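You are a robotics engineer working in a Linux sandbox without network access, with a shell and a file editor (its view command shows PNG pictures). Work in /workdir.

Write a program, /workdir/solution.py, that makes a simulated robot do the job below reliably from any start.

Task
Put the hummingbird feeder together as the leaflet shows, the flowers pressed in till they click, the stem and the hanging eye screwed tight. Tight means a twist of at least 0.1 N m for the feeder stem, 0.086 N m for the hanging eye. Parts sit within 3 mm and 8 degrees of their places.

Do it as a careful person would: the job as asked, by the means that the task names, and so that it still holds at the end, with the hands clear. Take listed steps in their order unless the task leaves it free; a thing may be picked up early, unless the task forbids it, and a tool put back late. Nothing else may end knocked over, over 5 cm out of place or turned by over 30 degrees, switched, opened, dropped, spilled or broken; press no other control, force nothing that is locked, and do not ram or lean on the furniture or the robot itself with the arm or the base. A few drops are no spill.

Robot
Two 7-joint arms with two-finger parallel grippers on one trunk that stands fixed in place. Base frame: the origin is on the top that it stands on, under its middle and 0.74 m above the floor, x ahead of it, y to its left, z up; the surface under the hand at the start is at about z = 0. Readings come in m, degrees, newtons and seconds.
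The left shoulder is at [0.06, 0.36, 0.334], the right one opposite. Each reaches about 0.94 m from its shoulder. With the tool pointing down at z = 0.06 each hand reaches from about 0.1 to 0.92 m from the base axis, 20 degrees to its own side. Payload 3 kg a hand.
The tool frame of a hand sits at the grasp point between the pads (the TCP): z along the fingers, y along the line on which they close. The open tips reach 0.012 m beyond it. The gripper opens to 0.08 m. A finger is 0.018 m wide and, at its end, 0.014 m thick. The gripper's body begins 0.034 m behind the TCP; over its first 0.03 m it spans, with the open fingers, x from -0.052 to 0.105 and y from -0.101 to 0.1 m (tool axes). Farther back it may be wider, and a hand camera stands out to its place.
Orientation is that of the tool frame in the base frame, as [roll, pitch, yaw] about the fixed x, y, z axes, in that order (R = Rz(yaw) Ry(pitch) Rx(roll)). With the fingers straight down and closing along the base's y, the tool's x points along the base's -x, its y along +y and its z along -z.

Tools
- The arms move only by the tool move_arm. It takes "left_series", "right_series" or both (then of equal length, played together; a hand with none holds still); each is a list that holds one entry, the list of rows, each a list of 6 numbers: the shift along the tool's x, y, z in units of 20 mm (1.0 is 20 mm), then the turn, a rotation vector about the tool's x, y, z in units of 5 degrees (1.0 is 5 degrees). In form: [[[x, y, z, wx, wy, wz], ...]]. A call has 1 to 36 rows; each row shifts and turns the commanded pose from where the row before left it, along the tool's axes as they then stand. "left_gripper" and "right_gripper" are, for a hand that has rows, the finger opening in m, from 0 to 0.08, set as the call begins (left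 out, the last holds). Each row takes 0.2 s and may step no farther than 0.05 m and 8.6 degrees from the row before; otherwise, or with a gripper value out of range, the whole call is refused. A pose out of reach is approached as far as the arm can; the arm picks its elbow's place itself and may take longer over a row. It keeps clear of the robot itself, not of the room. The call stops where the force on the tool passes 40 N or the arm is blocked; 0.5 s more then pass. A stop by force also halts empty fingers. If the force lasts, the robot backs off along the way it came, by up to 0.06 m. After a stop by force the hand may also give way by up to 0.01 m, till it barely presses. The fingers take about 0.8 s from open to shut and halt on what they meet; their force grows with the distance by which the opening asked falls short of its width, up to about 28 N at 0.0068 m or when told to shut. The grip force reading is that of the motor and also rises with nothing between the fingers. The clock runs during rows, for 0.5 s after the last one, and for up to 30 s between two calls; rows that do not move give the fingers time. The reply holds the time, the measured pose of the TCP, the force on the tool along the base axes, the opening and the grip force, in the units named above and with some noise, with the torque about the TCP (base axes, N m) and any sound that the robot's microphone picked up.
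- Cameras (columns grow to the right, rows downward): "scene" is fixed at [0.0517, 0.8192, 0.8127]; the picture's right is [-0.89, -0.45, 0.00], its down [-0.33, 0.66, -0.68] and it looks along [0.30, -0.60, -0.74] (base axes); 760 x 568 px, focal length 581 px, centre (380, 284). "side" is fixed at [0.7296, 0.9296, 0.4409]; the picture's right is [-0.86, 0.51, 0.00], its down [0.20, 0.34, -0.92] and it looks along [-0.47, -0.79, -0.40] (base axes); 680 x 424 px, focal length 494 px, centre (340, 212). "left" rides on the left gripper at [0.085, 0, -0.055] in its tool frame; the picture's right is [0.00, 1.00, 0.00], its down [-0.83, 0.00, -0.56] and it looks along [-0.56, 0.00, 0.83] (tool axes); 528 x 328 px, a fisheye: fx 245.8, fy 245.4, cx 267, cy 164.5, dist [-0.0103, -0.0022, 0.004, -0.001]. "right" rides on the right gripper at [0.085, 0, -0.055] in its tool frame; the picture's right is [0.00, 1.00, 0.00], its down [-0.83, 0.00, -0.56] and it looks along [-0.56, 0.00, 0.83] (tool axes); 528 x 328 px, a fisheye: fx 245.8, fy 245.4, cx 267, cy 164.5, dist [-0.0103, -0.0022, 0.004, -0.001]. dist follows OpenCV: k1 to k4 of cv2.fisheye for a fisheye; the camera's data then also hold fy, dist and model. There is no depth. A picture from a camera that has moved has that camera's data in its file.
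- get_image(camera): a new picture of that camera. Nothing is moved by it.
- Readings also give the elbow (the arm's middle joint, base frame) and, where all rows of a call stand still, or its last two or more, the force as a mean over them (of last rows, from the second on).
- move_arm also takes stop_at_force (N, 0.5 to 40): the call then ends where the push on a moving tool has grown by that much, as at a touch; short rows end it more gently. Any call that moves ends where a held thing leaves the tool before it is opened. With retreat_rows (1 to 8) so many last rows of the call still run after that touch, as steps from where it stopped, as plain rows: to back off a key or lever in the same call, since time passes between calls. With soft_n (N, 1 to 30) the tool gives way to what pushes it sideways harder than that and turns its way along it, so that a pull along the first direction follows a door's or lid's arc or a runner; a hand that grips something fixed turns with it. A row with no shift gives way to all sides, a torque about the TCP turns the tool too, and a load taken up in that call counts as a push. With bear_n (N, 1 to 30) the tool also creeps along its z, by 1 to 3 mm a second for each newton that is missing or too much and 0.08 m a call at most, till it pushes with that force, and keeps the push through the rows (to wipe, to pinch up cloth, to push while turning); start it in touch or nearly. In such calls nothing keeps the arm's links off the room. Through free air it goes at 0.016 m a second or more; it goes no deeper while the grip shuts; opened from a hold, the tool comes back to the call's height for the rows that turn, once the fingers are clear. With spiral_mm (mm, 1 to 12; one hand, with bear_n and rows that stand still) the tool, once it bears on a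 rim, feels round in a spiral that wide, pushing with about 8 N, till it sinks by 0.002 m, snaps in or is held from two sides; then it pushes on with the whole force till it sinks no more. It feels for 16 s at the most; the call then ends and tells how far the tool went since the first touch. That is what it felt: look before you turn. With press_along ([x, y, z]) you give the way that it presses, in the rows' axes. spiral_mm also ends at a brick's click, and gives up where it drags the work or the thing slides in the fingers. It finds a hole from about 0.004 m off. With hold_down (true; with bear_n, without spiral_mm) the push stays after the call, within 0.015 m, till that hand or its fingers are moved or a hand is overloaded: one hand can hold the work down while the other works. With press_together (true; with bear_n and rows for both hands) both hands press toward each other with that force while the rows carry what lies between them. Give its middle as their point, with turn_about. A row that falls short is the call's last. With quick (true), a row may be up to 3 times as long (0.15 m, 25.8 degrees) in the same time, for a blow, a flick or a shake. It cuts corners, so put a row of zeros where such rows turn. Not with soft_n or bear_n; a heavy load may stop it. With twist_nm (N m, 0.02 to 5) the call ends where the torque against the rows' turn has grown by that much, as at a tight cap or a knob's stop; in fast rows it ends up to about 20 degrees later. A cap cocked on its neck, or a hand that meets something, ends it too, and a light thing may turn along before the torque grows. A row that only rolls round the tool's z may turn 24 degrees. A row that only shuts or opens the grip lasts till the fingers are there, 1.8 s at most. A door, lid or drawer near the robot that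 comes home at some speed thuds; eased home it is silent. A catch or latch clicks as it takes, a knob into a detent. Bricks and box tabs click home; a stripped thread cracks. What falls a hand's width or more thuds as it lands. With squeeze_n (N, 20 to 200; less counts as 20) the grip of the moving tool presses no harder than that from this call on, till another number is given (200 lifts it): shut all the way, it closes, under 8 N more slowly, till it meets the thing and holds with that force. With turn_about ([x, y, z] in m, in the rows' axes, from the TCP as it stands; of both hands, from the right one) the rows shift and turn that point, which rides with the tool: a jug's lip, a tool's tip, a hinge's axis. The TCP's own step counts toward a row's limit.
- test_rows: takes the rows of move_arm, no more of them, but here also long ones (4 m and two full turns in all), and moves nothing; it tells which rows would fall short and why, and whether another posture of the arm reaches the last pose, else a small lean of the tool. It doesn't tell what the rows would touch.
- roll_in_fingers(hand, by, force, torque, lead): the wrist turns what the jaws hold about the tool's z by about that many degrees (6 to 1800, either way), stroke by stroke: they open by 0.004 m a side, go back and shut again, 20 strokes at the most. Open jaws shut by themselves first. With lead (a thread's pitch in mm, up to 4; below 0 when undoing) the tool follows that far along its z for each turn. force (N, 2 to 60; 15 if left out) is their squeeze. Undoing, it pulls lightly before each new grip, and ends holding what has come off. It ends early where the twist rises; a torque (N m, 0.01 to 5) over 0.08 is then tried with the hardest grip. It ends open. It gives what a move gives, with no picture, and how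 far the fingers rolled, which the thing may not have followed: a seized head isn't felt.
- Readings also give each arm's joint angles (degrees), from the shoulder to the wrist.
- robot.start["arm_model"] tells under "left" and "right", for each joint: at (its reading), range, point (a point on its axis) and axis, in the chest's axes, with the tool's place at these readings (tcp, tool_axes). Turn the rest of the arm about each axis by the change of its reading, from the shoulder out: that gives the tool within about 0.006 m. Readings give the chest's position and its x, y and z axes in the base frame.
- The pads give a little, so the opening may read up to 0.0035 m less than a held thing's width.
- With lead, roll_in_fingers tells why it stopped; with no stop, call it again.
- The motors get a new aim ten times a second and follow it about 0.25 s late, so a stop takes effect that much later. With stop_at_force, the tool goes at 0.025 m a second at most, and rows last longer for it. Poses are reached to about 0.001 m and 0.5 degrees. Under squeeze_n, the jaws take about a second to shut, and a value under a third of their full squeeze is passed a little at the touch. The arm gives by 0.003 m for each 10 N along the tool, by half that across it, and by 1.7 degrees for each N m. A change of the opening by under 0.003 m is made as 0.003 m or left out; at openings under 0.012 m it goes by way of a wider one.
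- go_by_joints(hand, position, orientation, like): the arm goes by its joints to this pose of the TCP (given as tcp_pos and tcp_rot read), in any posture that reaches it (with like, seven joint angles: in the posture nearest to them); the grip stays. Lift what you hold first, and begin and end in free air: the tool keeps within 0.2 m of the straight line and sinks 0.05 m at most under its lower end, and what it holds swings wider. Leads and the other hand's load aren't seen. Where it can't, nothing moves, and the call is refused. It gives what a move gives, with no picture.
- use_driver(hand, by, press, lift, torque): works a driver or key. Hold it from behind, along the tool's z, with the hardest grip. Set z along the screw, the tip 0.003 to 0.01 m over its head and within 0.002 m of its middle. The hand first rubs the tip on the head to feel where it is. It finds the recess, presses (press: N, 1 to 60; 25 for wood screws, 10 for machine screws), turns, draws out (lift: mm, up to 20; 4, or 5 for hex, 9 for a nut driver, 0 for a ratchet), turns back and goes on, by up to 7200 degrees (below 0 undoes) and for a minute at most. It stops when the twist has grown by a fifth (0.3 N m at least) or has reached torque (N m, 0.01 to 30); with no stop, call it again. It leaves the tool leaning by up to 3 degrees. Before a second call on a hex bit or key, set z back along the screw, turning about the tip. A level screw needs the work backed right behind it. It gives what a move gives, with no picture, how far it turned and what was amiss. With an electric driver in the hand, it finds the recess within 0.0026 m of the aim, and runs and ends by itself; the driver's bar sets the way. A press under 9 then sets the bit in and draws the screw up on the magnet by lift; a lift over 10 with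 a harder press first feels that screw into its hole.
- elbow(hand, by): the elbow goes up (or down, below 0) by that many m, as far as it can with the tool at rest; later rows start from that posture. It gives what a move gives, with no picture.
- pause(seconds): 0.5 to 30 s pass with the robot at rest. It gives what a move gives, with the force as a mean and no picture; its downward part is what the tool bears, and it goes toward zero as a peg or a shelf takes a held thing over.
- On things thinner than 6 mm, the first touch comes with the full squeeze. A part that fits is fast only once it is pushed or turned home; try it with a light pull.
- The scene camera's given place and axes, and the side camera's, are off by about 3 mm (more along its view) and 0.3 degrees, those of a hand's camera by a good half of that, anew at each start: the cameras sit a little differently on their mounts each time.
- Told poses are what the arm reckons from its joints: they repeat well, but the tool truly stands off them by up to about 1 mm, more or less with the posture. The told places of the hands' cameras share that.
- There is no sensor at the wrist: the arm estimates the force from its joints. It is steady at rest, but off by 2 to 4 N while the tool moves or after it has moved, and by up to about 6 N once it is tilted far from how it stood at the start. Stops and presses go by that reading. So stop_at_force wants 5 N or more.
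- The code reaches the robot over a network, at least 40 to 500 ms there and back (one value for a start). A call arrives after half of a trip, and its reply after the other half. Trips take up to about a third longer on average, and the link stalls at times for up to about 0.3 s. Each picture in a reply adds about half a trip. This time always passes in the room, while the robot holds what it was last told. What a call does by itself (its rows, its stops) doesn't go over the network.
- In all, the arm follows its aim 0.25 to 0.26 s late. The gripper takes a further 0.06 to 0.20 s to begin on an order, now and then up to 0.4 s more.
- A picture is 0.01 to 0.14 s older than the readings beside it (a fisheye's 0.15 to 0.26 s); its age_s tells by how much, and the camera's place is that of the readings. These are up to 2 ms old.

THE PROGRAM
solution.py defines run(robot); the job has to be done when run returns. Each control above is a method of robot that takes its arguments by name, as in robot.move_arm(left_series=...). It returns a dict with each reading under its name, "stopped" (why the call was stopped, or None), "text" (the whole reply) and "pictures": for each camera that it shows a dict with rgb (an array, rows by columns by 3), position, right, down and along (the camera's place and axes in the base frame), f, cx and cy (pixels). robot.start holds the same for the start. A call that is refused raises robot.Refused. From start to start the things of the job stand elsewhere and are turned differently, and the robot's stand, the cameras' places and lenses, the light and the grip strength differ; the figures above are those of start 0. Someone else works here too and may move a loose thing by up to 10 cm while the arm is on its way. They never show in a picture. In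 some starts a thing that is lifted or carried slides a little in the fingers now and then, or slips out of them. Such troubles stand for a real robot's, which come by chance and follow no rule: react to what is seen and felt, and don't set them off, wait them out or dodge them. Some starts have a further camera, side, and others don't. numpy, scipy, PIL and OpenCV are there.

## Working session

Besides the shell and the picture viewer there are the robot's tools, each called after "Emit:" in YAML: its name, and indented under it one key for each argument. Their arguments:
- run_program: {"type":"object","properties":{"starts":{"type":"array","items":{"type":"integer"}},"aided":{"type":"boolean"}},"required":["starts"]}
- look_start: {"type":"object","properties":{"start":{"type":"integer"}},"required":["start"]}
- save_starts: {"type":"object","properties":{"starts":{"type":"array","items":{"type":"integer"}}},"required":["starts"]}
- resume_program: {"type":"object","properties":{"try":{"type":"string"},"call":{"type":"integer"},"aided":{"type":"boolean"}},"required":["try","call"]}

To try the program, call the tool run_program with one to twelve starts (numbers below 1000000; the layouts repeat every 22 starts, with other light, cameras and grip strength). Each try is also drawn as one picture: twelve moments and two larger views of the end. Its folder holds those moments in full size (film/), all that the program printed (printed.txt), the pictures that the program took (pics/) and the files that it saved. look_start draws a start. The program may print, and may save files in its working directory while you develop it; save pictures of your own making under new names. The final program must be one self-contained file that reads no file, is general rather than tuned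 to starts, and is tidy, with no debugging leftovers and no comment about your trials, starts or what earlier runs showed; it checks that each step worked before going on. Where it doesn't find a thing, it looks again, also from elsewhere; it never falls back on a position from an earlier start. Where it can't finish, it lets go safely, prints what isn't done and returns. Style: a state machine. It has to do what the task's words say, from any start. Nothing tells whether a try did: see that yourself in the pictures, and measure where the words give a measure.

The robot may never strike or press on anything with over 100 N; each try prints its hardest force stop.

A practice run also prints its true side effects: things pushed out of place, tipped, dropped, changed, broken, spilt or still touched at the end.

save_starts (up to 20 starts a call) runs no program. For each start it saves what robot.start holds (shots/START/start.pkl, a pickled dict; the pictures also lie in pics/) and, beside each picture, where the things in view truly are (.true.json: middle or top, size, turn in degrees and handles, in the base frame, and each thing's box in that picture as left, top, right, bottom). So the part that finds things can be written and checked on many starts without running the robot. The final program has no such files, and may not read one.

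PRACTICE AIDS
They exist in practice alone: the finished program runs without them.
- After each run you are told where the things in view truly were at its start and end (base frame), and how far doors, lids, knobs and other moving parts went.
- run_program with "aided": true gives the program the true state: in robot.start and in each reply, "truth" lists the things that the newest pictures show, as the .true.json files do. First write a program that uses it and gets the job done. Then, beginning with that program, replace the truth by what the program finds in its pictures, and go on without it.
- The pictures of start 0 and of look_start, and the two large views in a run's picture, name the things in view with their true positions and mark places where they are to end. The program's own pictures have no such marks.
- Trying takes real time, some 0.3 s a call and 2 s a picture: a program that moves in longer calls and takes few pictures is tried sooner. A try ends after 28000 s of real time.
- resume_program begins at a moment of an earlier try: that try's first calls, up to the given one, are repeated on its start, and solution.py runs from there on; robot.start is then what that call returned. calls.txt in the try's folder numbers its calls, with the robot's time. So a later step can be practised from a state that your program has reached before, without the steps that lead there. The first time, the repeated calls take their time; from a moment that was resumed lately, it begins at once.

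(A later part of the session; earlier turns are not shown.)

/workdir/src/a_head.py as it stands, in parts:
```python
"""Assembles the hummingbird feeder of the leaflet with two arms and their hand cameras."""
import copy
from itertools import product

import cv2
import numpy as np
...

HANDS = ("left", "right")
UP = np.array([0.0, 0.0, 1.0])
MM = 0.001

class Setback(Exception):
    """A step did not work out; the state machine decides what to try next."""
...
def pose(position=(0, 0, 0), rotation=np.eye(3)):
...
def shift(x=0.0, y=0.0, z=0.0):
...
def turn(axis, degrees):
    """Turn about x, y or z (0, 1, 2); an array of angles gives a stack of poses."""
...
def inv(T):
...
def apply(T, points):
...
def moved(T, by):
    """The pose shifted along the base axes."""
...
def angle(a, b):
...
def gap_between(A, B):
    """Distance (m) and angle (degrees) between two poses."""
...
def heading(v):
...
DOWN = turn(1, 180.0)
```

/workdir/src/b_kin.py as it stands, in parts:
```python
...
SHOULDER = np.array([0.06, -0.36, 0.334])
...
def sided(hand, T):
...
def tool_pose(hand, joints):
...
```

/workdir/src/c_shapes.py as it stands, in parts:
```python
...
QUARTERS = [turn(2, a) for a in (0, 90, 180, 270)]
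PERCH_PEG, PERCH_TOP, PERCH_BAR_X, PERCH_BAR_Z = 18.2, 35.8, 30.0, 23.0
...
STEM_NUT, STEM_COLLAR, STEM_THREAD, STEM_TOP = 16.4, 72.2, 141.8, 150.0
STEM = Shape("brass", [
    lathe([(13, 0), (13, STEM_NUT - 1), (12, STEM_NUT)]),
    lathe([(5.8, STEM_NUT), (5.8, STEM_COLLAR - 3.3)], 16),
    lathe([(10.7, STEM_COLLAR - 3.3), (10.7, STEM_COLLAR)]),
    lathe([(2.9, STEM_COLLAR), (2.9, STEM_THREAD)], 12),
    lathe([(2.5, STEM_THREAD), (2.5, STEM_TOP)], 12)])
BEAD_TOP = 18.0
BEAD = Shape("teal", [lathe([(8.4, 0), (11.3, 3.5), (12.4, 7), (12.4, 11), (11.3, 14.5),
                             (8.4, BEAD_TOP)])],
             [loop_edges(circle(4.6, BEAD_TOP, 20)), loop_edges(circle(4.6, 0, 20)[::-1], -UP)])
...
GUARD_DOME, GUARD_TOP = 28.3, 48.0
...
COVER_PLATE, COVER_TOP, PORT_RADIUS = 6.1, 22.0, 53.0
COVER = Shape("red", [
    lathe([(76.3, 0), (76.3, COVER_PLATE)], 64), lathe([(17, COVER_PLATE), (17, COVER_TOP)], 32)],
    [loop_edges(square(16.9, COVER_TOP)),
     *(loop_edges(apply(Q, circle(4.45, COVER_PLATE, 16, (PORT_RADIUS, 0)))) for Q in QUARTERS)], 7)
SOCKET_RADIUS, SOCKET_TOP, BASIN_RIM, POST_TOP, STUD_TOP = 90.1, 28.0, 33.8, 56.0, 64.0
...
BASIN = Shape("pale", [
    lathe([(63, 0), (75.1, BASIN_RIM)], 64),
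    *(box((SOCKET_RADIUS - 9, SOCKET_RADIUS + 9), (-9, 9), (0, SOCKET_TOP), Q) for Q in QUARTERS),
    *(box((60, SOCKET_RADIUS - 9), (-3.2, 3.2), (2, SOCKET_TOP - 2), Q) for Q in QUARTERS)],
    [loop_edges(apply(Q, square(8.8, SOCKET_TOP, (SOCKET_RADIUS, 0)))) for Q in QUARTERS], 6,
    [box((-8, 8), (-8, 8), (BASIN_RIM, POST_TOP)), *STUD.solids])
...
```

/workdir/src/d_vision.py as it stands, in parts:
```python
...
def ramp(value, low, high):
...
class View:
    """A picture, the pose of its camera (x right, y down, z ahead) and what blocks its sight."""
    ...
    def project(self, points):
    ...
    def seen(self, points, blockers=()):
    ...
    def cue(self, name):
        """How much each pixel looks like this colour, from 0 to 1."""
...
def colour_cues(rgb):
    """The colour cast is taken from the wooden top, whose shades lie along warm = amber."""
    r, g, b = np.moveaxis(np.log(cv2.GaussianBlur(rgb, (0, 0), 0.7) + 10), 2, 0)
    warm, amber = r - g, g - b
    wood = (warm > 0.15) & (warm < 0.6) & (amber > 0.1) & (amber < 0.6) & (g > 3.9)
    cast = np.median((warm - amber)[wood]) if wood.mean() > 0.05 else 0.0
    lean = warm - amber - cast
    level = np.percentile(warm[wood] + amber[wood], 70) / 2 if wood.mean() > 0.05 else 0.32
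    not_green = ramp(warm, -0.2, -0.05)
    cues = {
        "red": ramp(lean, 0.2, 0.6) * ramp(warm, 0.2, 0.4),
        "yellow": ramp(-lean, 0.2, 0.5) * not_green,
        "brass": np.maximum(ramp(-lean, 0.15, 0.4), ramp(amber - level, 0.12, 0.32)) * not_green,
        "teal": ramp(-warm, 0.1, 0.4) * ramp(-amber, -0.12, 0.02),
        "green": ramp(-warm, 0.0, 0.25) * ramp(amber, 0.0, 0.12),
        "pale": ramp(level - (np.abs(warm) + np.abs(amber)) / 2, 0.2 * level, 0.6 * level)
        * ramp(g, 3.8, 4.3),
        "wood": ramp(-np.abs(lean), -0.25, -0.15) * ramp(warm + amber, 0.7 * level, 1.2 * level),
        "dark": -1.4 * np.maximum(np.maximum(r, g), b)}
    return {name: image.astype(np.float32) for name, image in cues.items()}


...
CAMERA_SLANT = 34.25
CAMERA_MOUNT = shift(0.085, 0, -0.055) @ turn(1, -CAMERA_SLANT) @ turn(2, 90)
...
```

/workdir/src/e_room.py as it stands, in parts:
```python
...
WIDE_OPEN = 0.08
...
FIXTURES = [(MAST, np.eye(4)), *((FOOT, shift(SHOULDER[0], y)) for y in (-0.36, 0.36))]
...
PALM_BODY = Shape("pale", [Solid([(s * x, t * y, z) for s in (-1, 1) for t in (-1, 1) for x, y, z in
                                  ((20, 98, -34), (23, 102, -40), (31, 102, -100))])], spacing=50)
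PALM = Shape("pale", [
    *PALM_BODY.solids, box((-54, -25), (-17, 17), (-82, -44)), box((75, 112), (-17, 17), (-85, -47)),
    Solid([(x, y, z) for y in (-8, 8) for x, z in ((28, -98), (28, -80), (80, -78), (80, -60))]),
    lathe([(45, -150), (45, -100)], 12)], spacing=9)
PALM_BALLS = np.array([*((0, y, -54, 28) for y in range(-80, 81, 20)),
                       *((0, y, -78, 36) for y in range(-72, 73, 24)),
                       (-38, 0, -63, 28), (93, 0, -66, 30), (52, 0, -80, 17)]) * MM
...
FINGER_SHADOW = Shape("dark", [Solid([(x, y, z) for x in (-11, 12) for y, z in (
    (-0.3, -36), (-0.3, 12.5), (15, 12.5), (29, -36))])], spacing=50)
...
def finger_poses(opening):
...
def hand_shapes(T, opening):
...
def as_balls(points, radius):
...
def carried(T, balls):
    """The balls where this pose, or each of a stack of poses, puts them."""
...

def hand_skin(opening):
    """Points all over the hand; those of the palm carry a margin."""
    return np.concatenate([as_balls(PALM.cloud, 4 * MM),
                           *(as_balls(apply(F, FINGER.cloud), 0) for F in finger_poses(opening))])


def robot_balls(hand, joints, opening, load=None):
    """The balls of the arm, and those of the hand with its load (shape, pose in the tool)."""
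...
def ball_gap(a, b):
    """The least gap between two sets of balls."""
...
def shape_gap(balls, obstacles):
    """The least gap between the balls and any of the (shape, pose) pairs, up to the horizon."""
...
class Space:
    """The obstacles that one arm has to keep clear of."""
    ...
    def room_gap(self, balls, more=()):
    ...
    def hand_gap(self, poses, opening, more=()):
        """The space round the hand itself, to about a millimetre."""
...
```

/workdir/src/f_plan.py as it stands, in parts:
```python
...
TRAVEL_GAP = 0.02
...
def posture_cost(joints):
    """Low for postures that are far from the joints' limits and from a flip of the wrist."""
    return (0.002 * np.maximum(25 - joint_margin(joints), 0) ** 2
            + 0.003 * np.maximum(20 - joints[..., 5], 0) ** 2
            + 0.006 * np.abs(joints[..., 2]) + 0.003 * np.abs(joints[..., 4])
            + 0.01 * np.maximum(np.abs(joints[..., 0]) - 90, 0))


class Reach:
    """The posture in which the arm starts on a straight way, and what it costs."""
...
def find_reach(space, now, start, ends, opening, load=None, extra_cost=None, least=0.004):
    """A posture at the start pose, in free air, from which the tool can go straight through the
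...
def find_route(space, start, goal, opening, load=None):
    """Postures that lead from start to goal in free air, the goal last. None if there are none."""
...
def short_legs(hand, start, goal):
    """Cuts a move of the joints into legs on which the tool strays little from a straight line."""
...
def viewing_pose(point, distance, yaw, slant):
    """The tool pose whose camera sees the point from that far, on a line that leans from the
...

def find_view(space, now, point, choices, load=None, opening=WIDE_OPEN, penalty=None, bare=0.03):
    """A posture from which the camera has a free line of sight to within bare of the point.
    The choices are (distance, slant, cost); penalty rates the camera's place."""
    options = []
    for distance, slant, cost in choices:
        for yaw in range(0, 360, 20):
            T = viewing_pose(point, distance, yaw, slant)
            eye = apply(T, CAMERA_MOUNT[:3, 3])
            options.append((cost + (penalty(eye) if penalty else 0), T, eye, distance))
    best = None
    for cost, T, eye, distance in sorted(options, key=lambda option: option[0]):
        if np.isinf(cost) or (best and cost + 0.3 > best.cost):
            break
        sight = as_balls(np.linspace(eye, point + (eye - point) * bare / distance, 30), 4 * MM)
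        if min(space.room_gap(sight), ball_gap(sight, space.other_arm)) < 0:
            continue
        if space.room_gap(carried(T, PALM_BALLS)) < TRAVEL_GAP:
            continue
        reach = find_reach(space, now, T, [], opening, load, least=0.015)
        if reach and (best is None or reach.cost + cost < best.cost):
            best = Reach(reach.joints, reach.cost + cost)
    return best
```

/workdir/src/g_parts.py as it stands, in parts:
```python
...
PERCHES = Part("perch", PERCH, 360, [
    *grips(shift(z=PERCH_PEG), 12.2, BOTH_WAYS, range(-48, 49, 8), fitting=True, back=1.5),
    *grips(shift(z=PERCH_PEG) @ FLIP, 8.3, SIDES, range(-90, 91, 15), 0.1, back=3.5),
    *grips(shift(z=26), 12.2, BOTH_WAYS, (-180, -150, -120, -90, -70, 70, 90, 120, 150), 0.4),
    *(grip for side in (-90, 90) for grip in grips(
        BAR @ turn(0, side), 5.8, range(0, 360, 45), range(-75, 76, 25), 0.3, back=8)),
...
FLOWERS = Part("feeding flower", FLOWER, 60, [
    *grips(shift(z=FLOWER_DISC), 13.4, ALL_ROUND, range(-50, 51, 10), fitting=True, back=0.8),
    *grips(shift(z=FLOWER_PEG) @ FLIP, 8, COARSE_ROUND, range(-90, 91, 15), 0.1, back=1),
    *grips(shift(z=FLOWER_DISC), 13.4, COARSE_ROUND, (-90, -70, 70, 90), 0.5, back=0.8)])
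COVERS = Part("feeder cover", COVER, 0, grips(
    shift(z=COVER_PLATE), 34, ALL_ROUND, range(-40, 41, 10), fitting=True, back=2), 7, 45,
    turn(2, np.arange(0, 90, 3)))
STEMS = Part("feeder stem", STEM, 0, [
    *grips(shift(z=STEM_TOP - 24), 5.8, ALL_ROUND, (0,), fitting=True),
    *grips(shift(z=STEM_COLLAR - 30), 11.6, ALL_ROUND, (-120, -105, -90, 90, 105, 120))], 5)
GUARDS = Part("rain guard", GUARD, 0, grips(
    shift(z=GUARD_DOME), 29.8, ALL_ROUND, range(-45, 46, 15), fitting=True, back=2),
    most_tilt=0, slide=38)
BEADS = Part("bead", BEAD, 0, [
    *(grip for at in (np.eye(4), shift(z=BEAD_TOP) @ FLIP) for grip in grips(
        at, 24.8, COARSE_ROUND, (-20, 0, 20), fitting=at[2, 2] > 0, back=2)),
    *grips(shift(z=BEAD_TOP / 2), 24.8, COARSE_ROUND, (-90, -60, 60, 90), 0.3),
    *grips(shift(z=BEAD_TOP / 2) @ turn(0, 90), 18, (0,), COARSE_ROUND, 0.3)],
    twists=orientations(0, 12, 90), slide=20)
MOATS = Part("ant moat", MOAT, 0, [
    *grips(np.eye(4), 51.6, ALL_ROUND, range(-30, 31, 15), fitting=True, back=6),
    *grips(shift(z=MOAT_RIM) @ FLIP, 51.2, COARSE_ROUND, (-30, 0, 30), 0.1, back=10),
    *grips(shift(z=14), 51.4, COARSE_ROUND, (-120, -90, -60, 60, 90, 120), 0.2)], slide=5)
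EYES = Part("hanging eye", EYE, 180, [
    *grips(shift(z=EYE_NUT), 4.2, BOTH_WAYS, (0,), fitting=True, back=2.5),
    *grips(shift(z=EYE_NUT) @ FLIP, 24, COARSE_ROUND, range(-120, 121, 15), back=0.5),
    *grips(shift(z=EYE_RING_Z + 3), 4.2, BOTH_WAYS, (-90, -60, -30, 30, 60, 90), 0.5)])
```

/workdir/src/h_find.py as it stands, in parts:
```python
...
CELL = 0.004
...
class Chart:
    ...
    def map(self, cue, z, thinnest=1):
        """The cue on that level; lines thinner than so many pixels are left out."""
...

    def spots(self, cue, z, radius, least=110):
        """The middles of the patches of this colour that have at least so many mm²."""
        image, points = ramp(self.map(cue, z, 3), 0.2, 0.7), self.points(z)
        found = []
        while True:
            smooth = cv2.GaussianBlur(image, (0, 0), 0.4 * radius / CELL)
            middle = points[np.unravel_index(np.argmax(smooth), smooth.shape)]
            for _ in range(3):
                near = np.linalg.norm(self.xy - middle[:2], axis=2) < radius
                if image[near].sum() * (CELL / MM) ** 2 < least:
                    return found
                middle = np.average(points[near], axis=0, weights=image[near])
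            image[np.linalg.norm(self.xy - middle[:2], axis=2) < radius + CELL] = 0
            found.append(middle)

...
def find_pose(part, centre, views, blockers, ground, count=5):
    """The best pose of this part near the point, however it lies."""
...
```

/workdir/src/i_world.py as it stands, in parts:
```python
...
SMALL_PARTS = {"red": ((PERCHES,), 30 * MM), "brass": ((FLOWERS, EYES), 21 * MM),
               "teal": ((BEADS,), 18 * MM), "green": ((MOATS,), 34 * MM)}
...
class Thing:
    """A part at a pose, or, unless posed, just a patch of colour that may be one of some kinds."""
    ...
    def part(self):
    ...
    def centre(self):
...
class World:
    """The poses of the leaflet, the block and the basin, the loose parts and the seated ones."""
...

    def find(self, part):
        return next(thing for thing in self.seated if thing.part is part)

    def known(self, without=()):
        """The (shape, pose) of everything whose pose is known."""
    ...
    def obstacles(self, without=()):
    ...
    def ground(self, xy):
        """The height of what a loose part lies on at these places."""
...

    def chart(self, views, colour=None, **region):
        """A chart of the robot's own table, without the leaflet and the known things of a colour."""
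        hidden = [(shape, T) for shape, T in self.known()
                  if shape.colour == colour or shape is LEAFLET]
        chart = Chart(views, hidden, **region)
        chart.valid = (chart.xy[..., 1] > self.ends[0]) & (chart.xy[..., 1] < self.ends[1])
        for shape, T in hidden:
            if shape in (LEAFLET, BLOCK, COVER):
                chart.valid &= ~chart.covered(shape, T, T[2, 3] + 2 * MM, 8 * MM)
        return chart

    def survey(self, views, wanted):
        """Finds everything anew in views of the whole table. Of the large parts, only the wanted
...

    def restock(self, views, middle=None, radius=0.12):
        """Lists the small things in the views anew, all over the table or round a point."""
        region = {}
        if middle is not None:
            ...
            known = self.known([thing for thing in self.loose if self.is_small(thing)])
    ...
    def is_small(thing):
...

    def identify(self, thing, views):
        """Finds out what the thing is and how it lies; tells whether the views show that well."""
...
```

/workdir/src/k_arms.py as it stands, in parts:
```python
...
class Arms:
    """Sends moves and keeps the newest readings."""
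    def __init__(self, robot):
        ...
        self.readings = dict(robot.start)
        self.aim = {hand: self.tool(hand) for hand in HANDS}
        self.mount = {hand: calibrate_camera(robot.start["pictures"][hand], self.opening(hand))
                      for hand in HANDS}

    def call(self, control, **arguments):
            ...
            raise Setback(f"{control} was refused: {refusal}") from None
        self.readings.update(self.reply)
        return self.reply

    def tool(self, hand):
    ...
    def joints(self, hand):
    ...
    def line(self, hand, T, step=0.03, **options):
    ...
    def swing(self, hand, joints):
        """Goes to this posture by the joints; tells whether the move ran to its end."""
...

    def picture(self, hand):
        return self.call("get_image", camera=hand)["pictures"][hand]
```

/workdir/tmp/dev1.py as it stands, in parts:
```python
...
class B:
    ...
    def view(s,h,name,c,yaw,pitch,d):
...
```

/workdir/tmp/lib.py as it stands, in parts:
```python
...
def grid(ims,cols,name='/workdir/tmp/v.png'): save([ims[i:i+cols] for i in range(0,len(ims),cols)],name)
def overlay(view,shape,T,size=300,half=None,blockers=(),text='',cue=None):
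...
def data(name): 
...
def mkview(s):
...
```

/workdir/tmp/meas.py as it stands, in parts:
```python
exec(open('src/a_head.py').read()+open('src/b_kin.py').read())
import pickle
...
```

```bash
cd /workdir; cat > tmp/t12.py <<'EOF'
exec(open('tmp/lib.py').read())
ims=[]
for n in (0,3,6,12):
    D=data(f'008_start{n}'); V=[mkview(s) for s in D['shots'] if s['tag']=='survey']
    w=World(); w.survey(V,(COVERS,GUARDS,STEMS)); by={}
    truth=[t for t in D['truth'] if t['name'].split()[-1] in('perch','flower','eye','bead','moat')]
    for s in D['shots']:
        if isinstance(s['tag'],tuple) and s['tag'][0] not in('basin','apple'): by.setdefault((s['tag'][0],tuple(s['tag'][1])),[]).append(s)
    w0=list(w.loose)
    for (k,c),ss in by.items():
        w.loose=[copy.copy(t) for t in w0]
        c=np.array(c); vs=[mkview(s) for s in ss]; w.restock(vs,c)
        def crop(p,txt):
            for v in (vs*2)[:2]: ims.append(overlay(v,BEAD,pose(p-BEAD.middle),128,half=45,text=txt))
        for th in w.loose:
            if w.is_small(th) and min(np.linalg.norm(t['centre'][:2]-th.centre[:2]) for t in truth)>0.018: crop(th.centre,f'{n} false {th.part.name[-6:]}')
        for t in truth:
            if min(np.linalg.norm(t['centre'][:2]-th.centre[:2]) for th in w.loose)>0.018 and min(np.linalg.norm(t['centre'][:2]-th.centre[:2]) for th in w0)<0.018: crop(np.array(t['centre']),f'{n} lost')
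        if k in('flower','eye'):
            th=min(w.loose,key=lambda th:np.linalg.norm((th.centre-c)[:2]))
            fs=[find_pose(p,th.centre,vs,w.known([th]),0) for p in (FLOWERS,EYES)]
            print(k,[(round(f.score),round(f.support,2)) for f in fs],end='; ')
            if (fs[0].score*fs[0].support>fs[1].score*fs[1].support)!=(k=='flower'):
                ims+=[overlay(v,f.shape,f.T,128,text='kind') for f in fs for v in vs]
grid(ims,8)
EOF
python tmp/t12.py | sed 's/np.float64//g'
```

```text
flower [(550, (0.95)), (425, (0.48))]; eye [(168, (0.36)), (486, (0.74))]; flower [(503, (0.93)), (412, (0.46))]; flower [(580, (0.96)), (460, (0.52))]; eye [(81, (0.31)), (307, (0.68))]; flower [(517, (0.93)), (378, (0.42))]; flower [(505, (0.89)), (405, (0.53))]; flower [(515, (0.88)), (421, (0.45))]; flower [(406, (0.79)), (411, (0.44))]; eye [(142, (0.37)), (513, (0.76))]; flower [(567, (0.98)), (495, (0.57))]; flower [(489, (0.87)), (371, (0.34))]; flower [(244, (0.76)), (218, (0.27))]; flower [(504, (0.9)), (399, (0.48))]; eye [(200, (0.37)), (518, (0.76))]; flower [(516, (0.92)), (447, (0.54))]; flower [(216, (0.5)), (254, (0.52))]; flower [(557, (0.91)), (449, (0.51))]; flower [(591, (0.98)), (480, (0.56))]; 
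```

View /workdir/tmp/v.png

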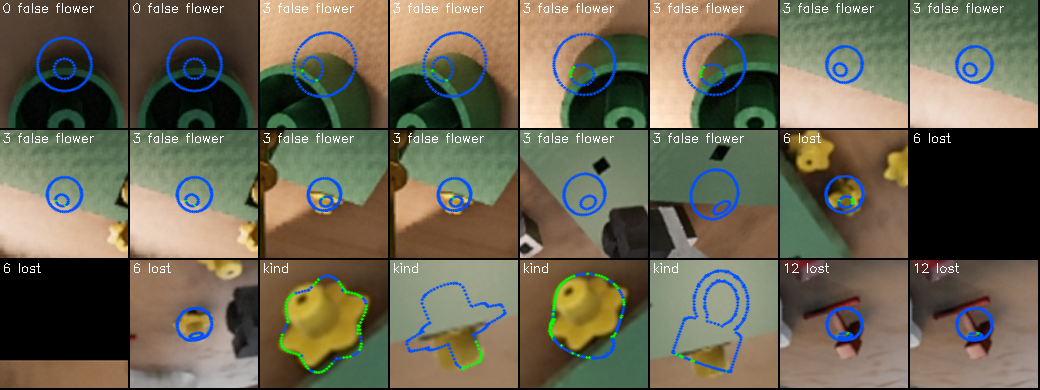

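```bash
cd /workdir; cat > tmp/t13.py <<'EOF'
exec(open('tmp/lib.py').read())
for n in (0,3,6,12):
    D=data(f'008_start{n}'); R={'flower':[],'eye':[],'stem':[]}
    for s in D['shots']:
        if isinstance(s['tag'],tuple) and s['tag'][0] in R:
            v=mkview(s); uv=v.project(np.array(s['tag'][1])).round().astype(int)
            r,g,b=np.moveaxis(np.log(cv2.GaussianBlur(v.rgb,(0,0),0.7)+10),2,0)
            sl=np.s_[max(uv[1]-14,0):uv[1]+14,uv[0]-14:uv[0]+14]; m=(v.cue('brass')[sl]>0.7)&((g-b)[sl]>0.55)
            if m.sum()>20: R[s['tag'][0]].append(np.percentile((r-g)[sl][m],[5,50]))
    print(n,{k:(np.min(v,0).round(2),np.max(v,0).round(2)) for k,v in R.items() if v})
EOF
python tmp/t13.py
```

```text
0 {'flower': (array([0.13, 0.16]), array([0.19, 0.23])), 'eye': (array([0.14, 0.22]), array([0.17, 0.26])), 'stem': (array([0.1 , 0.21]), array([0.1 , 0.21]))}
3 {'flower': (array([0.12, 0.19]), array([0.26, 0.33])), 'eye': (array([0.21, 0.34]), array([0.25, 0.48])), 'stem': (array([0.17, 0.48]), array([0.17, 0.48]))}
6 {'flower': (array([0.13, 0.18]), array([0.16, 0.28])), 'eye': (array([0.17, 0.25]), array([0.17, 0.27])), 'stem': (array([0.05, 0.28]), array([0.05, 0.28]))}
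12 {'flower': (array([0.12, 0.16]), array([0.16, 0.24])), 'eye': (array([0.13, 0.23]), array([0.14, 0.25])), 'stem': (array([0.07, 0.25]), array([0.07, 0.25]))}
```

```bash
cd /workdir; python - <<'EOF'
p='src/d_vision.py'; s=open(p).read()
s=s.replace("not_green = ramp(warm, -0.2, -0.05)","not_green = ramp(warm, -0.07, 0.07)")
open(p,'w').write(s)
p='src/h_find.py'; s=open(p).read()
s=s.replace('''    def spots(self, cue, z, radius, least=110):
        """The middles of the patches of this colour that have at least so many mm²."""
        image, points = ramp(self.map(cue, z, 3), 0.2, 0.7), self.points(z)
''','''    def area(self, image, middle, radius):
        """How many mm² of the map are filled within the radius."""
        return image[np.linalg.norm(self.xy - middle[:2], axis=2) < radius].sum() * (CELL / MM) ** 2

    def spots(self, image, z, radius, least=110):
        """The middles of the patches in the map that have at least so many mm²."""
        image, points = ramp(image, 0.2, 0.7), self.points(z)
''')
s=s.replace('''                near = np.linalg.norm(self.xy - middle[:2], axis=2) < radius
                if image[near].sum() * (CELL / MM) ** 2 < least:
                    return found
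''','''                if self.area(image, middle, radius) < least:
                    return found
                near = np.linalg.norm(self.xy - middle[:2], axis=2) < radius
''')
open(p,'w').write(s)
p='src/i_world.py'; s=open(p).read()
a=s.index("    def restock("); b=s.index("    def identify(")
s=s[:a]+'''    def restock(self, views, middle=None, radius=0.13):
        """Lists the patches of colour that no known thing explains, all over the table or round
        a point, and strikes off the small things that are plainly gone."""
        region = {} if middle is None else dict(low=middle[:2] - radius - 0.04,
                                                high=middle[:2] + radius + 0.04)

        def within(point):
            return middle is None or np.linalg.norm((point - middle)[:2]) < radius

        for colour, (kinds, size) in SMALL_PARTS.items():
            small = [thing for thing in self.loose if thing.part in kinds and within(thing.centre)]
            chart = self.chart(views, colour, small, **region)
            z = self.ground(chart.xy) + 0.012
            image = chart.map(colour, z, 3)
            for thing in small:
                if chart.area(image, thing.centre, 0.7 * size) < 25 and all(
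                        view.seen(thing.centre[None], self.known([thing]))[0] for view in views):
                    self.loose.remove(thing)
            listed = [thing for thing in self.loose if thing.part in kinds]
            for spot in filter(within, chart.spots(image, z, size)):
                if all(np.linalg.norm((thing.centre - spot)[:2]) > size for thing in listed):
                    self.loose.append(Thing(kinds, pose(spot), posed=False))
                    continue
                thing = min(listed, key=lambda thing: np.linalg.norm((thing.centre - spot)[:2]))
                if not thing.posed:
                    thing.T = pose(spot)

'''+s[b:]
s=s.replace('''    def chart(self, views, colour=None, **region):''','''    def chart(self, views, colour=None, without=(), **region):''')
s=s.replace("hidden = [(shape, T) for shape, T in self.known()\n","hidden = [(shape, T) for shape, T in self.known(without)\n")
open(p,'w').write(s)

p='src/f_plan.py'; s=open(p).read()
a=s.index("def find_view(")
s=s[:a]+'''def find_view(space, now, point, choices, screens, load=None, penalty=None, extra_cost=None):
    """A posture from which the camera sees the point past the screens (shape, pose). The choices
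    are (distance, slant, cost); penalty rates the camera's place."""
    options = []
    for distance, slant, cost in choices:
        for yaw in range(0, 360, 20):
            T = viewing_pose(point, distance, yaw, slant)
            eye = apply(T, CAMERA_MOUNT[:3, 3])
            options.append((cost + (penalty(eye) if penalty else 0), T, eye))
    best = None
    for cost, T, eye in sorted(options, key=lambda option: option[0]):
        if np.isinf(cost) or (best and cost + 0.3 > best.cost):
            break
        sight = as_balls(np.linspace(eye, point, 50), 0.0)
        clear = min(shape_gap(sight, FIXTURES + screens), ball_gap(sight, space.other_arm))
        if clear < 0 or space.room_gap(carried(T, PALM_BALLS)) < TRAVEL_GAP:
            continue
        cost += 60 * max(0.012 - clear, 0)
        reach = find_reach(space, now, T, [], WIDE_OPEN, load, extra_cost, least=0.015)
        if reach and (best is None or reach.cost + cost < best.cost):
            best = Reach(reach.joints, reach.cost + cost)
    return best
'''
s=s.replace('''            + 0.006 * np.abs(joints[..., 2]) + 0.003 * np.abs(joints[..., 4])
''','''            + 0.006 * np.abs(joints[..., 2]) + 0.003 * np.abs(joints[..., 4])
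            + 0.02 * np.maximum(np.abs(joints[..., 4]) - 100, 0)
''')
open(p,'w').write(s)

p='src/e_room.py'; s=open(p).read()
s=s.replace('''def hand_skin(opening):''','''@lru_cache
def hand_skin(opening):''')
open(p,'w').write(s)
p='src/a_head.py'; s=open(p).read()
s=s.replace("import copy\nfrom itertools","import copy\nfrom enum import Enum, auto\nfrom functools import lru_cache\nfrom itertools")
s=s.replace('''HANDS = ("left", "right")
''','''HANDS = ("left", "right")
OTHER = {"left": "right", "right": "left"}
''')
open(p,'w').write(s)
EOF
cat >> src/g_parts.py <<'EOF'


class Step:
    """A step of the leaflet: the part goes to each of the places, given in the frame of the base
    (mm). It may be spun by these turns, and goes in by depth from where it first could touch."""

    def __init__(self, part, base, places, spins, depth, push=8.0, twist=None):
        self.part, self.base, self.spins = part, base, spins
        self.places = [pose(T[:3, 3] * MM, T[:3, :3]) for T in places]
        self.depth, self.push, self.twist = depth * MM, push, twist


ANY_SPIN = list(turn(2, np.arange(0, 360, 20)))
GUARD_SEAT = STEM_COLLAR - GUARD_DOME
BEAD_SEAT = GUARD_SEAT + GUARD_TOP
MOAT_SEAT = BEAD_SEAT + BEAD_TOP

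STEPS = [
    Step(PERCHES, BASIN, [Q @ shift(SOCKET_RADIUS, 0, SOCKET_TOP - PERCH_PEG) for Q in QUARTERS],
         [np.eye(4)], PERCH_PEG),
    Step(COVERS, BASIN, [shift(z=BASIN_RIM)], QUARTERS, STUD_TOP - BASIN_RIM),
    Step(FLOWERS, COVER, [Q @ shift(PORT_RADIUS, 0, COVER_PLATE - FLOWER_PEG) for Q in QUARTERS],
         ANY_SPIN, FLOWER_PEG, push=25),
    Step(STEMS, COVER, [shift(z=POST_TOP - BASIN_RIM)], ANY_SPIN, STUD_TOP - POST_TOP, twist=0.1),
    Step(GUARDS, STEM, [shift(z=GUARD_SEAT)], ANY_SPIN, STEM_TOP - STEM_COLLAR),
    Step(BEADS, STEM, [shift(z=BEAD_SEAT)], ANY_SPIN, STEM_TOP - BEAD_SEAT),
    Step(MOATS, STEM, [shift(z=MOAT_SEAT)], ANY_SPIN, STEM_TOP - MOAT_SEAT),
    Step(EYES, STEM, [shift(z=STEM_THREAD)], ANY_SPIN, STEM_TOP - STEM_THREAD, twist=0.086)]
EOF
cat > src/m_rig.py <<'EOF'


# --------------------------------------------------------------------------------------------
# The arms in the room: safe moves and looks
# --------------------------------------------------------------------------------------------

PARKING = {"left": (0.3, 0.58), "right": (0.3, -0.58)}


def overlook(x, y):
    """The tool pose whose camera looks down on this place from high up."""
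    return shift(x, y, 0.46) @ turn(1, CAMERA_SLANT - 5) @ DOWN @ pose(-CAMERA_MOUNT[:3, 3])


class Load:
    """A thing in a hand, its pose in the tool frame, and the opening that held it at first."""

    def __init__(self, thing, T, width):
        self.thing, self.T, self.width = thing, T, width

    def body(self):
        return self.thing.part.shape, self.T


class Rig:
    def __init__(self, robot):
        self.arms, self.world = Arms(robot), World()
        self.load = dict.fromkeys(HANDS)
        self.refused = {hand: [] for hand in HANDS}

    def hand_bodies(self, hand):
        T, load = self.arms.tool(hand), self.load[hand]
        return hand_shapes(T, self.arms.opening(hand)) + (
            [(load.body()[0], T @ load.T)] if load else [])

    def space(self, hand, without=(), other_joints=None):
        """The room for this arm, with the other one as it stands, or in the given posture."""
        other = OTHER[hand]
        if other_joints is None:
            other_joints, bodies = self.arms.joints(other), self.hand_bodies(other)
        else:
            bodies = hand_shapes(tool_pose(other, other_joints), WIDE_OPEN)
        return Space(hand, self.world.obstacles(without), self.world.wall,
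                     robot_balls(other, other_joints, WIDE_OPEN)[0], bodies)

    def shunned(self, hand):
        """A cost for postures like those that the robot would not go to."""
        return lambda joints: sum(5.0 * (np.abs(joints - bad).max(axis=1) < 30)
                                  for bad in self.refused[hand])

    def reach(self, space, start, ends=(), opening=WIDE_OPEN, load=None, **options):
        return find_reach(space, self.arms.joints(space.hand), start, list(ends), opening, load,
                          self.shunned(space.hand), **options)

    def viewpoint(self, hand, point, choices, screens, penalty=None):
        return find_view(self.space(hand), self.arms.joints(hand), point, choices, screens,
                         None, penalty, self.shunned(hand))

    def travel(self, hand, reach):
        """Goes through free air to the posture of the reach."""
        arms, load = self.arms, self.load[hand]
        if reach is None:
            raise Setback(f"the {hand} arm has no posture for the next move")
        if np.abs(reach.joints - arms.joints(hand)).max() < 1:
            return
        route = find_route(self.space(hand), arms.joints(hand), reach.joints, arms.opening(hand),
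                           load and load.body())
        try:
            if route is None:
                raise Setback(f"the {hand} arm has no free way")
            for goal in route:
                for leg in short_legs(hand, arms.joints(hand), goal):
                    if not arms.swing(hand, leg):
                        self.check_hold(hand)
                        raise Setback(f"the {hand} arm was stopped: {arms.reply['stopped']}")
        except Setback:
            self.refused[hand].append(reach.joints)
            raise
        self.check_hold(hand)

    def check_hold(self, hand):
        load = self.load[hand]
        if load and self.arms.opening(hand) < min(0.4 * load.width, 2 * MM):
            self.load[hand] = None
            raise Setback(f"the {load.thing.part.name} has left the fingers")

    def park(self, hand):
        T = overlook(*PARKING[hand])
        if gap_between(self.arms.tool(hand), T)[0] > 0.01:
            load = self.load[hand]
            self.travel(hand, self.reach(self.space(hand), T, load=load and load.body()))

    def look(self, hand):
        """A picture of that hand's camera, taken at rest."""
        arms, other = self.arms, OTHER[hand]
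        picture = arms.picture(hand)
        blockers = [(PALM_BODY, arms.tool(hand)), (PALM, arms.tool(other)), *FIXTURES,
                    *((FINGER_SHADOW, arms.tool(h) @ F)
                      for h in HANDS for F in finger_poses(arms.opening(h)))]
        balls = np.concatenate([robot_balls(h, arms.joints(h), WIDE_OPEN)[0] for h in HANDS])
        return View(picture, arms.tool(hand) @ arms.mount[hand], blockers, balls)
EOF
python - <<'EOF'
p='/workdir/src/k_arms.py'; s=open(p).read()
s=s.replace('''        self.aim = {hand: self.tool(hand) for hand in HANDS}
''','''        self.aim = {hand: self.tool(hand) for hand in HANDS}
        self.resting = True
''')
s=s.replace('''        self.readings.update(self.reply)
''','''        self.readings.update(self.reply)
        self.resting = control in ("pause", "get_image")
''')
s=s.replace('''    def picture(self, hand):
''','''    def settle(self, hand, T, tolerance=0.3 * MM, tries=4):
        """Goes to the pose and makes up for what the arm falls short of it."""
        self.line(hand, T @ inv(self.tool(hand)) @ self.aim[hand]
                  if gap_between(self.tool(hand), T)[0] < 2 * MM else T)
        for _ in range(tries):
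            distance, degrees = gap_between(self.tool(hand), T)
            if distance < tolerance and degrees < 0.4:
                break
            self.line(hand, T @ inv(self.tool(hand)) @ self.aim[hand])

    def pause(self, seconds=0.5):
        self.call("pause", seconds=seconds)

    def picture(self, hand):
        if not self.resting:
            self.pause()
''')
open(p,'w').write(s)
EOF
cat > src/n_choose.py <<'EOF'


# --------------------------------------------------------------------------------------------
# Choosing grips, seats and meeting places
# --------------------------------------------------------------------------------------------

STANDOFF = 0.07
HOVER = 0.04
WITHDRAW = 0.045


class Plan:
    """A hand, the posture in which it starts, its opening, and what else a move needs."""

    def __init__(self, hand, reach, cost, opening, **more):
        self.hand, self.reach, self.cost, self.opening = hand, reach, cost, opening
        self.__dict__.update(more)


def openings(width):
    """The openings with which to come at something this wide, and their costs."""
    return [(round(min(width + 2 * slack * MM, WIDE_OPEN), 4), cost)
            for slack, cost in ((8, 0.0), (5, 0.15), (3, 0.4))]


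def way_in(T):
    return np.array([T @ shift(z=-back) for back in (0, 0.012, 0.03)])


@lru_cache(maxsize=None)
def is_sound(part, grip):
    """Whether the fingers get to this grip and shut without meeting the part elsewhere."""
    body = [(part.shape, np.eye(4))]
    return (shape_gap(carried(way_in(grip.T), hand_skin(openings(grip.width)[-1][0])), body).min() > 0
            and shape_gap(carried(grip.T, hand_skin(round(grip.width + 1.2 * MM, 4))), body) > 0)


def roomy_grips(space, thing):
    """The grips for which there is room where the thing lies, as (cost, grip, opening)."""
    found = []
    for grip in thing.part.grips:
        T = thing.T @ grip.T
        if T[2, 2] > -0.3 or apply(T, PALM.corners)[:, 2].min() < 5 * MM:
            continue
        for opening, cost in openings(grip.width):
            gap = space.hand_gap(way_in(T), opening).min()
            if gap > 1.5 * MM and is_sound(thing.part, grip):
                found.append((grip.cost + cost + 100 * max(0.005 - gap, 0)
                              + 0.3 * (angle(T[:3, 2], -UP) / 45) ** 2, grip, opening))
                break
    return sorted(found, key=lambda option: option[0])


def lifted(T, thing):
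    return moved(T, UP * (0.06 if thing.part is not STEMS else 0.08))


def plan_fetch(rig, step, thing):
    """The best way to take the thing, such that it can be seated or handed over afterwards."""
    spaces = {hand: rig.space(hand, [thing]) for hand in HANDS}
    options = roomy_grips(spaces["left"], thing)
    for direct in (True, False):
        best, tried = None, 0
        for cost, grip, opening in options:
            if (direct and not grip.fitting) or tried > (30 if best is None else 8):
                continue
            T = thing.T @ grip.T
            for hand in HANDS:
                reach = rig.reach(spaces[hand], T @ shift(z=-STANDOFF), [T, lifted(T, thing)], opening)
                if reach is None or (best and cost + reach.cost + 0.2 > best.cost):
                    continue
                tried += 1
                load = Load(thing, inv(grip.T), grip.width)
                onward = (plan_seat if direct else plan_meeting)(rig, step, hand, load)
                if onward and (best is None or cost + reach.cost + onward.cost < best.cost):
                    best = Plan(hand, reach, cost + reach.cost + onward.cost, opening, grip=grip)
        if best:
            return best
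    return None


def release_pose(rig, step, seat, load, space):
    """How far above its seat the part has to be let go, and with which opening; None if the
    hand finds no room there."""
    for slide in np.arange(0, step.part.slide + MM, 3 * MM):
        T = moved(seat @ inv(load.T), UP * slide)
        for opening, cost in openings(load.width)[1:]:
            gap = space.hand_gap(way_in(T), opening).min()
            if gap > 0.3 * MM and space.hand_gap([T], round(load.width, 4))[0] > 0.3 * MM:
                return slide, opening, cost + 25 * slide + 40 * max(0.004 - gap, 0)
    return None


def plan_seat(rig, step, hand, load):
    """The best free place and spin at which this hand can seat its load."""
    world, space = rig.world, rig.space(hand, [load.thing])
    base = world.base(step)
    places = [place @ spin for place in world.free_places(step) for spin in step.spins]
    natural = turn(2, heading(base[:2, 3] - sided(hand, pose(SHOULDER))[:2, 3])) @ DOWN
    places.sort(key=lambda place: gap_between(base @ place @ inv(load.T), natural)[1])
    best, tried = None, 0
    for place in places[::max(1, len(places) // 24)]:
        release = release_pose(rig, step, base @ place, load, space)
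        if release is None:
            continue
        slide, opening, cost = release
        T = base @ place @ inv(load.T)
        end = moved(T, UP * slide)
        reach = rig.reach(space, moved(T, UP * (step.depth + HOVER)),
                          [end, end @ shift(z=-WITHDRAW)], load.width, load.body())
        if reach:
            tried += 1
            if best is None or cost + reach.cost < best.cost:
                best = Plan(hand, reach, cost + reach.cost, opening, place=place, slide=slide)
            if tried > 3:
                break
    return best


def plan_meeting(rig, step, hand, load):
    return None
EOF
python - <<'EOF'
p='/workdir/src/i_world.py'; s=open(p).read()
s=s.replace('''    def find(self, part):
        return next(thing for thing in self.seated if thing.part is part)
''','''    def base(self, step):
        """The pose of what the part of this step goes on."""
        return next(T for shape, T in self.feeder() if shape is step.base)

    def feeder(self):
        return [(BASIN, self.basin)] + [thing.body() for thing in self.seated]

    def free_places(self, step):
        taken = [thing.T[:3, 3] for thing in self.seated if thing.part is step.part]
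        return [place for place in step.places if all(
            np.linalg.norm(apply(self.base(step), place[:3, 3]) - p) > 0.02 for p in taken)]
''')
open(p,'w').write(s)
EOF
cat > tmp/t14.py <<'EOF'
exec(open('tmp/lib.py').read())
for p in (PERCHES,FLOWERS,COVERS,STEMS,GUARDS,BEADS,MOATS,EYES):
    t=time.time(); ok=[is_sound(p,g) for g in p.grips]
    print(p.name,sum(ok),len(ok),'fitting',sum(o and g.fitting for o,g in zip(ok,p.grips)),sum(g.fitting for g in p.grips),'%.1fs'%(time.time()-t), sorted({(round(g.width*1000),g.fitting,round(np.degrees(np.arctan2(g.T[2,0],-g.T[2,2])))) for o,g in zip(ok,p.grips) if not o})[:14])
EOF
python tmp/t14.py
```

```text
perch 226 244 fitting 26 26 0.8s [(12, False, -120), (12, False, -90), (12, False, 90), (12, False, 120), (44, False, -160), (44, False, -140), (44, False, -120), (44, False, -100), (44, False, -80), (44, False, -60), (44, False, -40), (44, False, 40), (44, False, 60), (44, False, 80)]
feeding flower 456 468 fitting 264 264 2.3s [(8, False, 90)]
feeder cover 216 216 fitting 216 216 0.8s []
feeder stem 168 168 fitting 24 24 0.7s []
rain guard 168 168 fitting 168 168 0.7s []
bead 132 132 fitting 36 36 0.7s []
ant moat 228 228 fitting 120 120 0.7s []
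hanging eye 218 218 fitting 2 2 1.5s []
```

```bash
cd /workdir; ls runs/008_start0/pics | head -8; ls runs/008_start0/pics | wc -l; du -sh runs/008_start0/*; df -h /workdir | tail -1; cat runs/008_start0/pics/$(ls runs/008_start0/pics | grep json | head -1) | head -c 600; grep -c get_image runs/008_start0/calls.txt
```

```text
000_left.json
000_left.png
000_right.json
000_right.png
000_scene.json
000_scene.png
000_side.json
000_side.png
68
4.0K	runs/008_start0/calls.txt
3.3M	runs/008_start0/film
1.6M	runs/008_start0/film.png
8.1M	runs/008_start0/pics
4.0K	runs/008_start0/printed.txt
16M	runs/008_start0/shots.pkl
48K	runs/008_start0/solution.py
/dev/vda        252G  1.8G   80G   3% /
{"position": [0.3711, 0.3258, 0.3967], "right": [0.0011, 1.0, 0.0003], "down": [0.8259, -0.001, 0.5639], "along": [0.5639, -0.0004, -0.8259], "f": 245.8, "cx": 267.0, "cy": 164.5, "fy": 245.4, "dist": [-0.0103, -0.0022, 0.004, -0.001], "model": "fisheye", "age_s": 0.25}30
```

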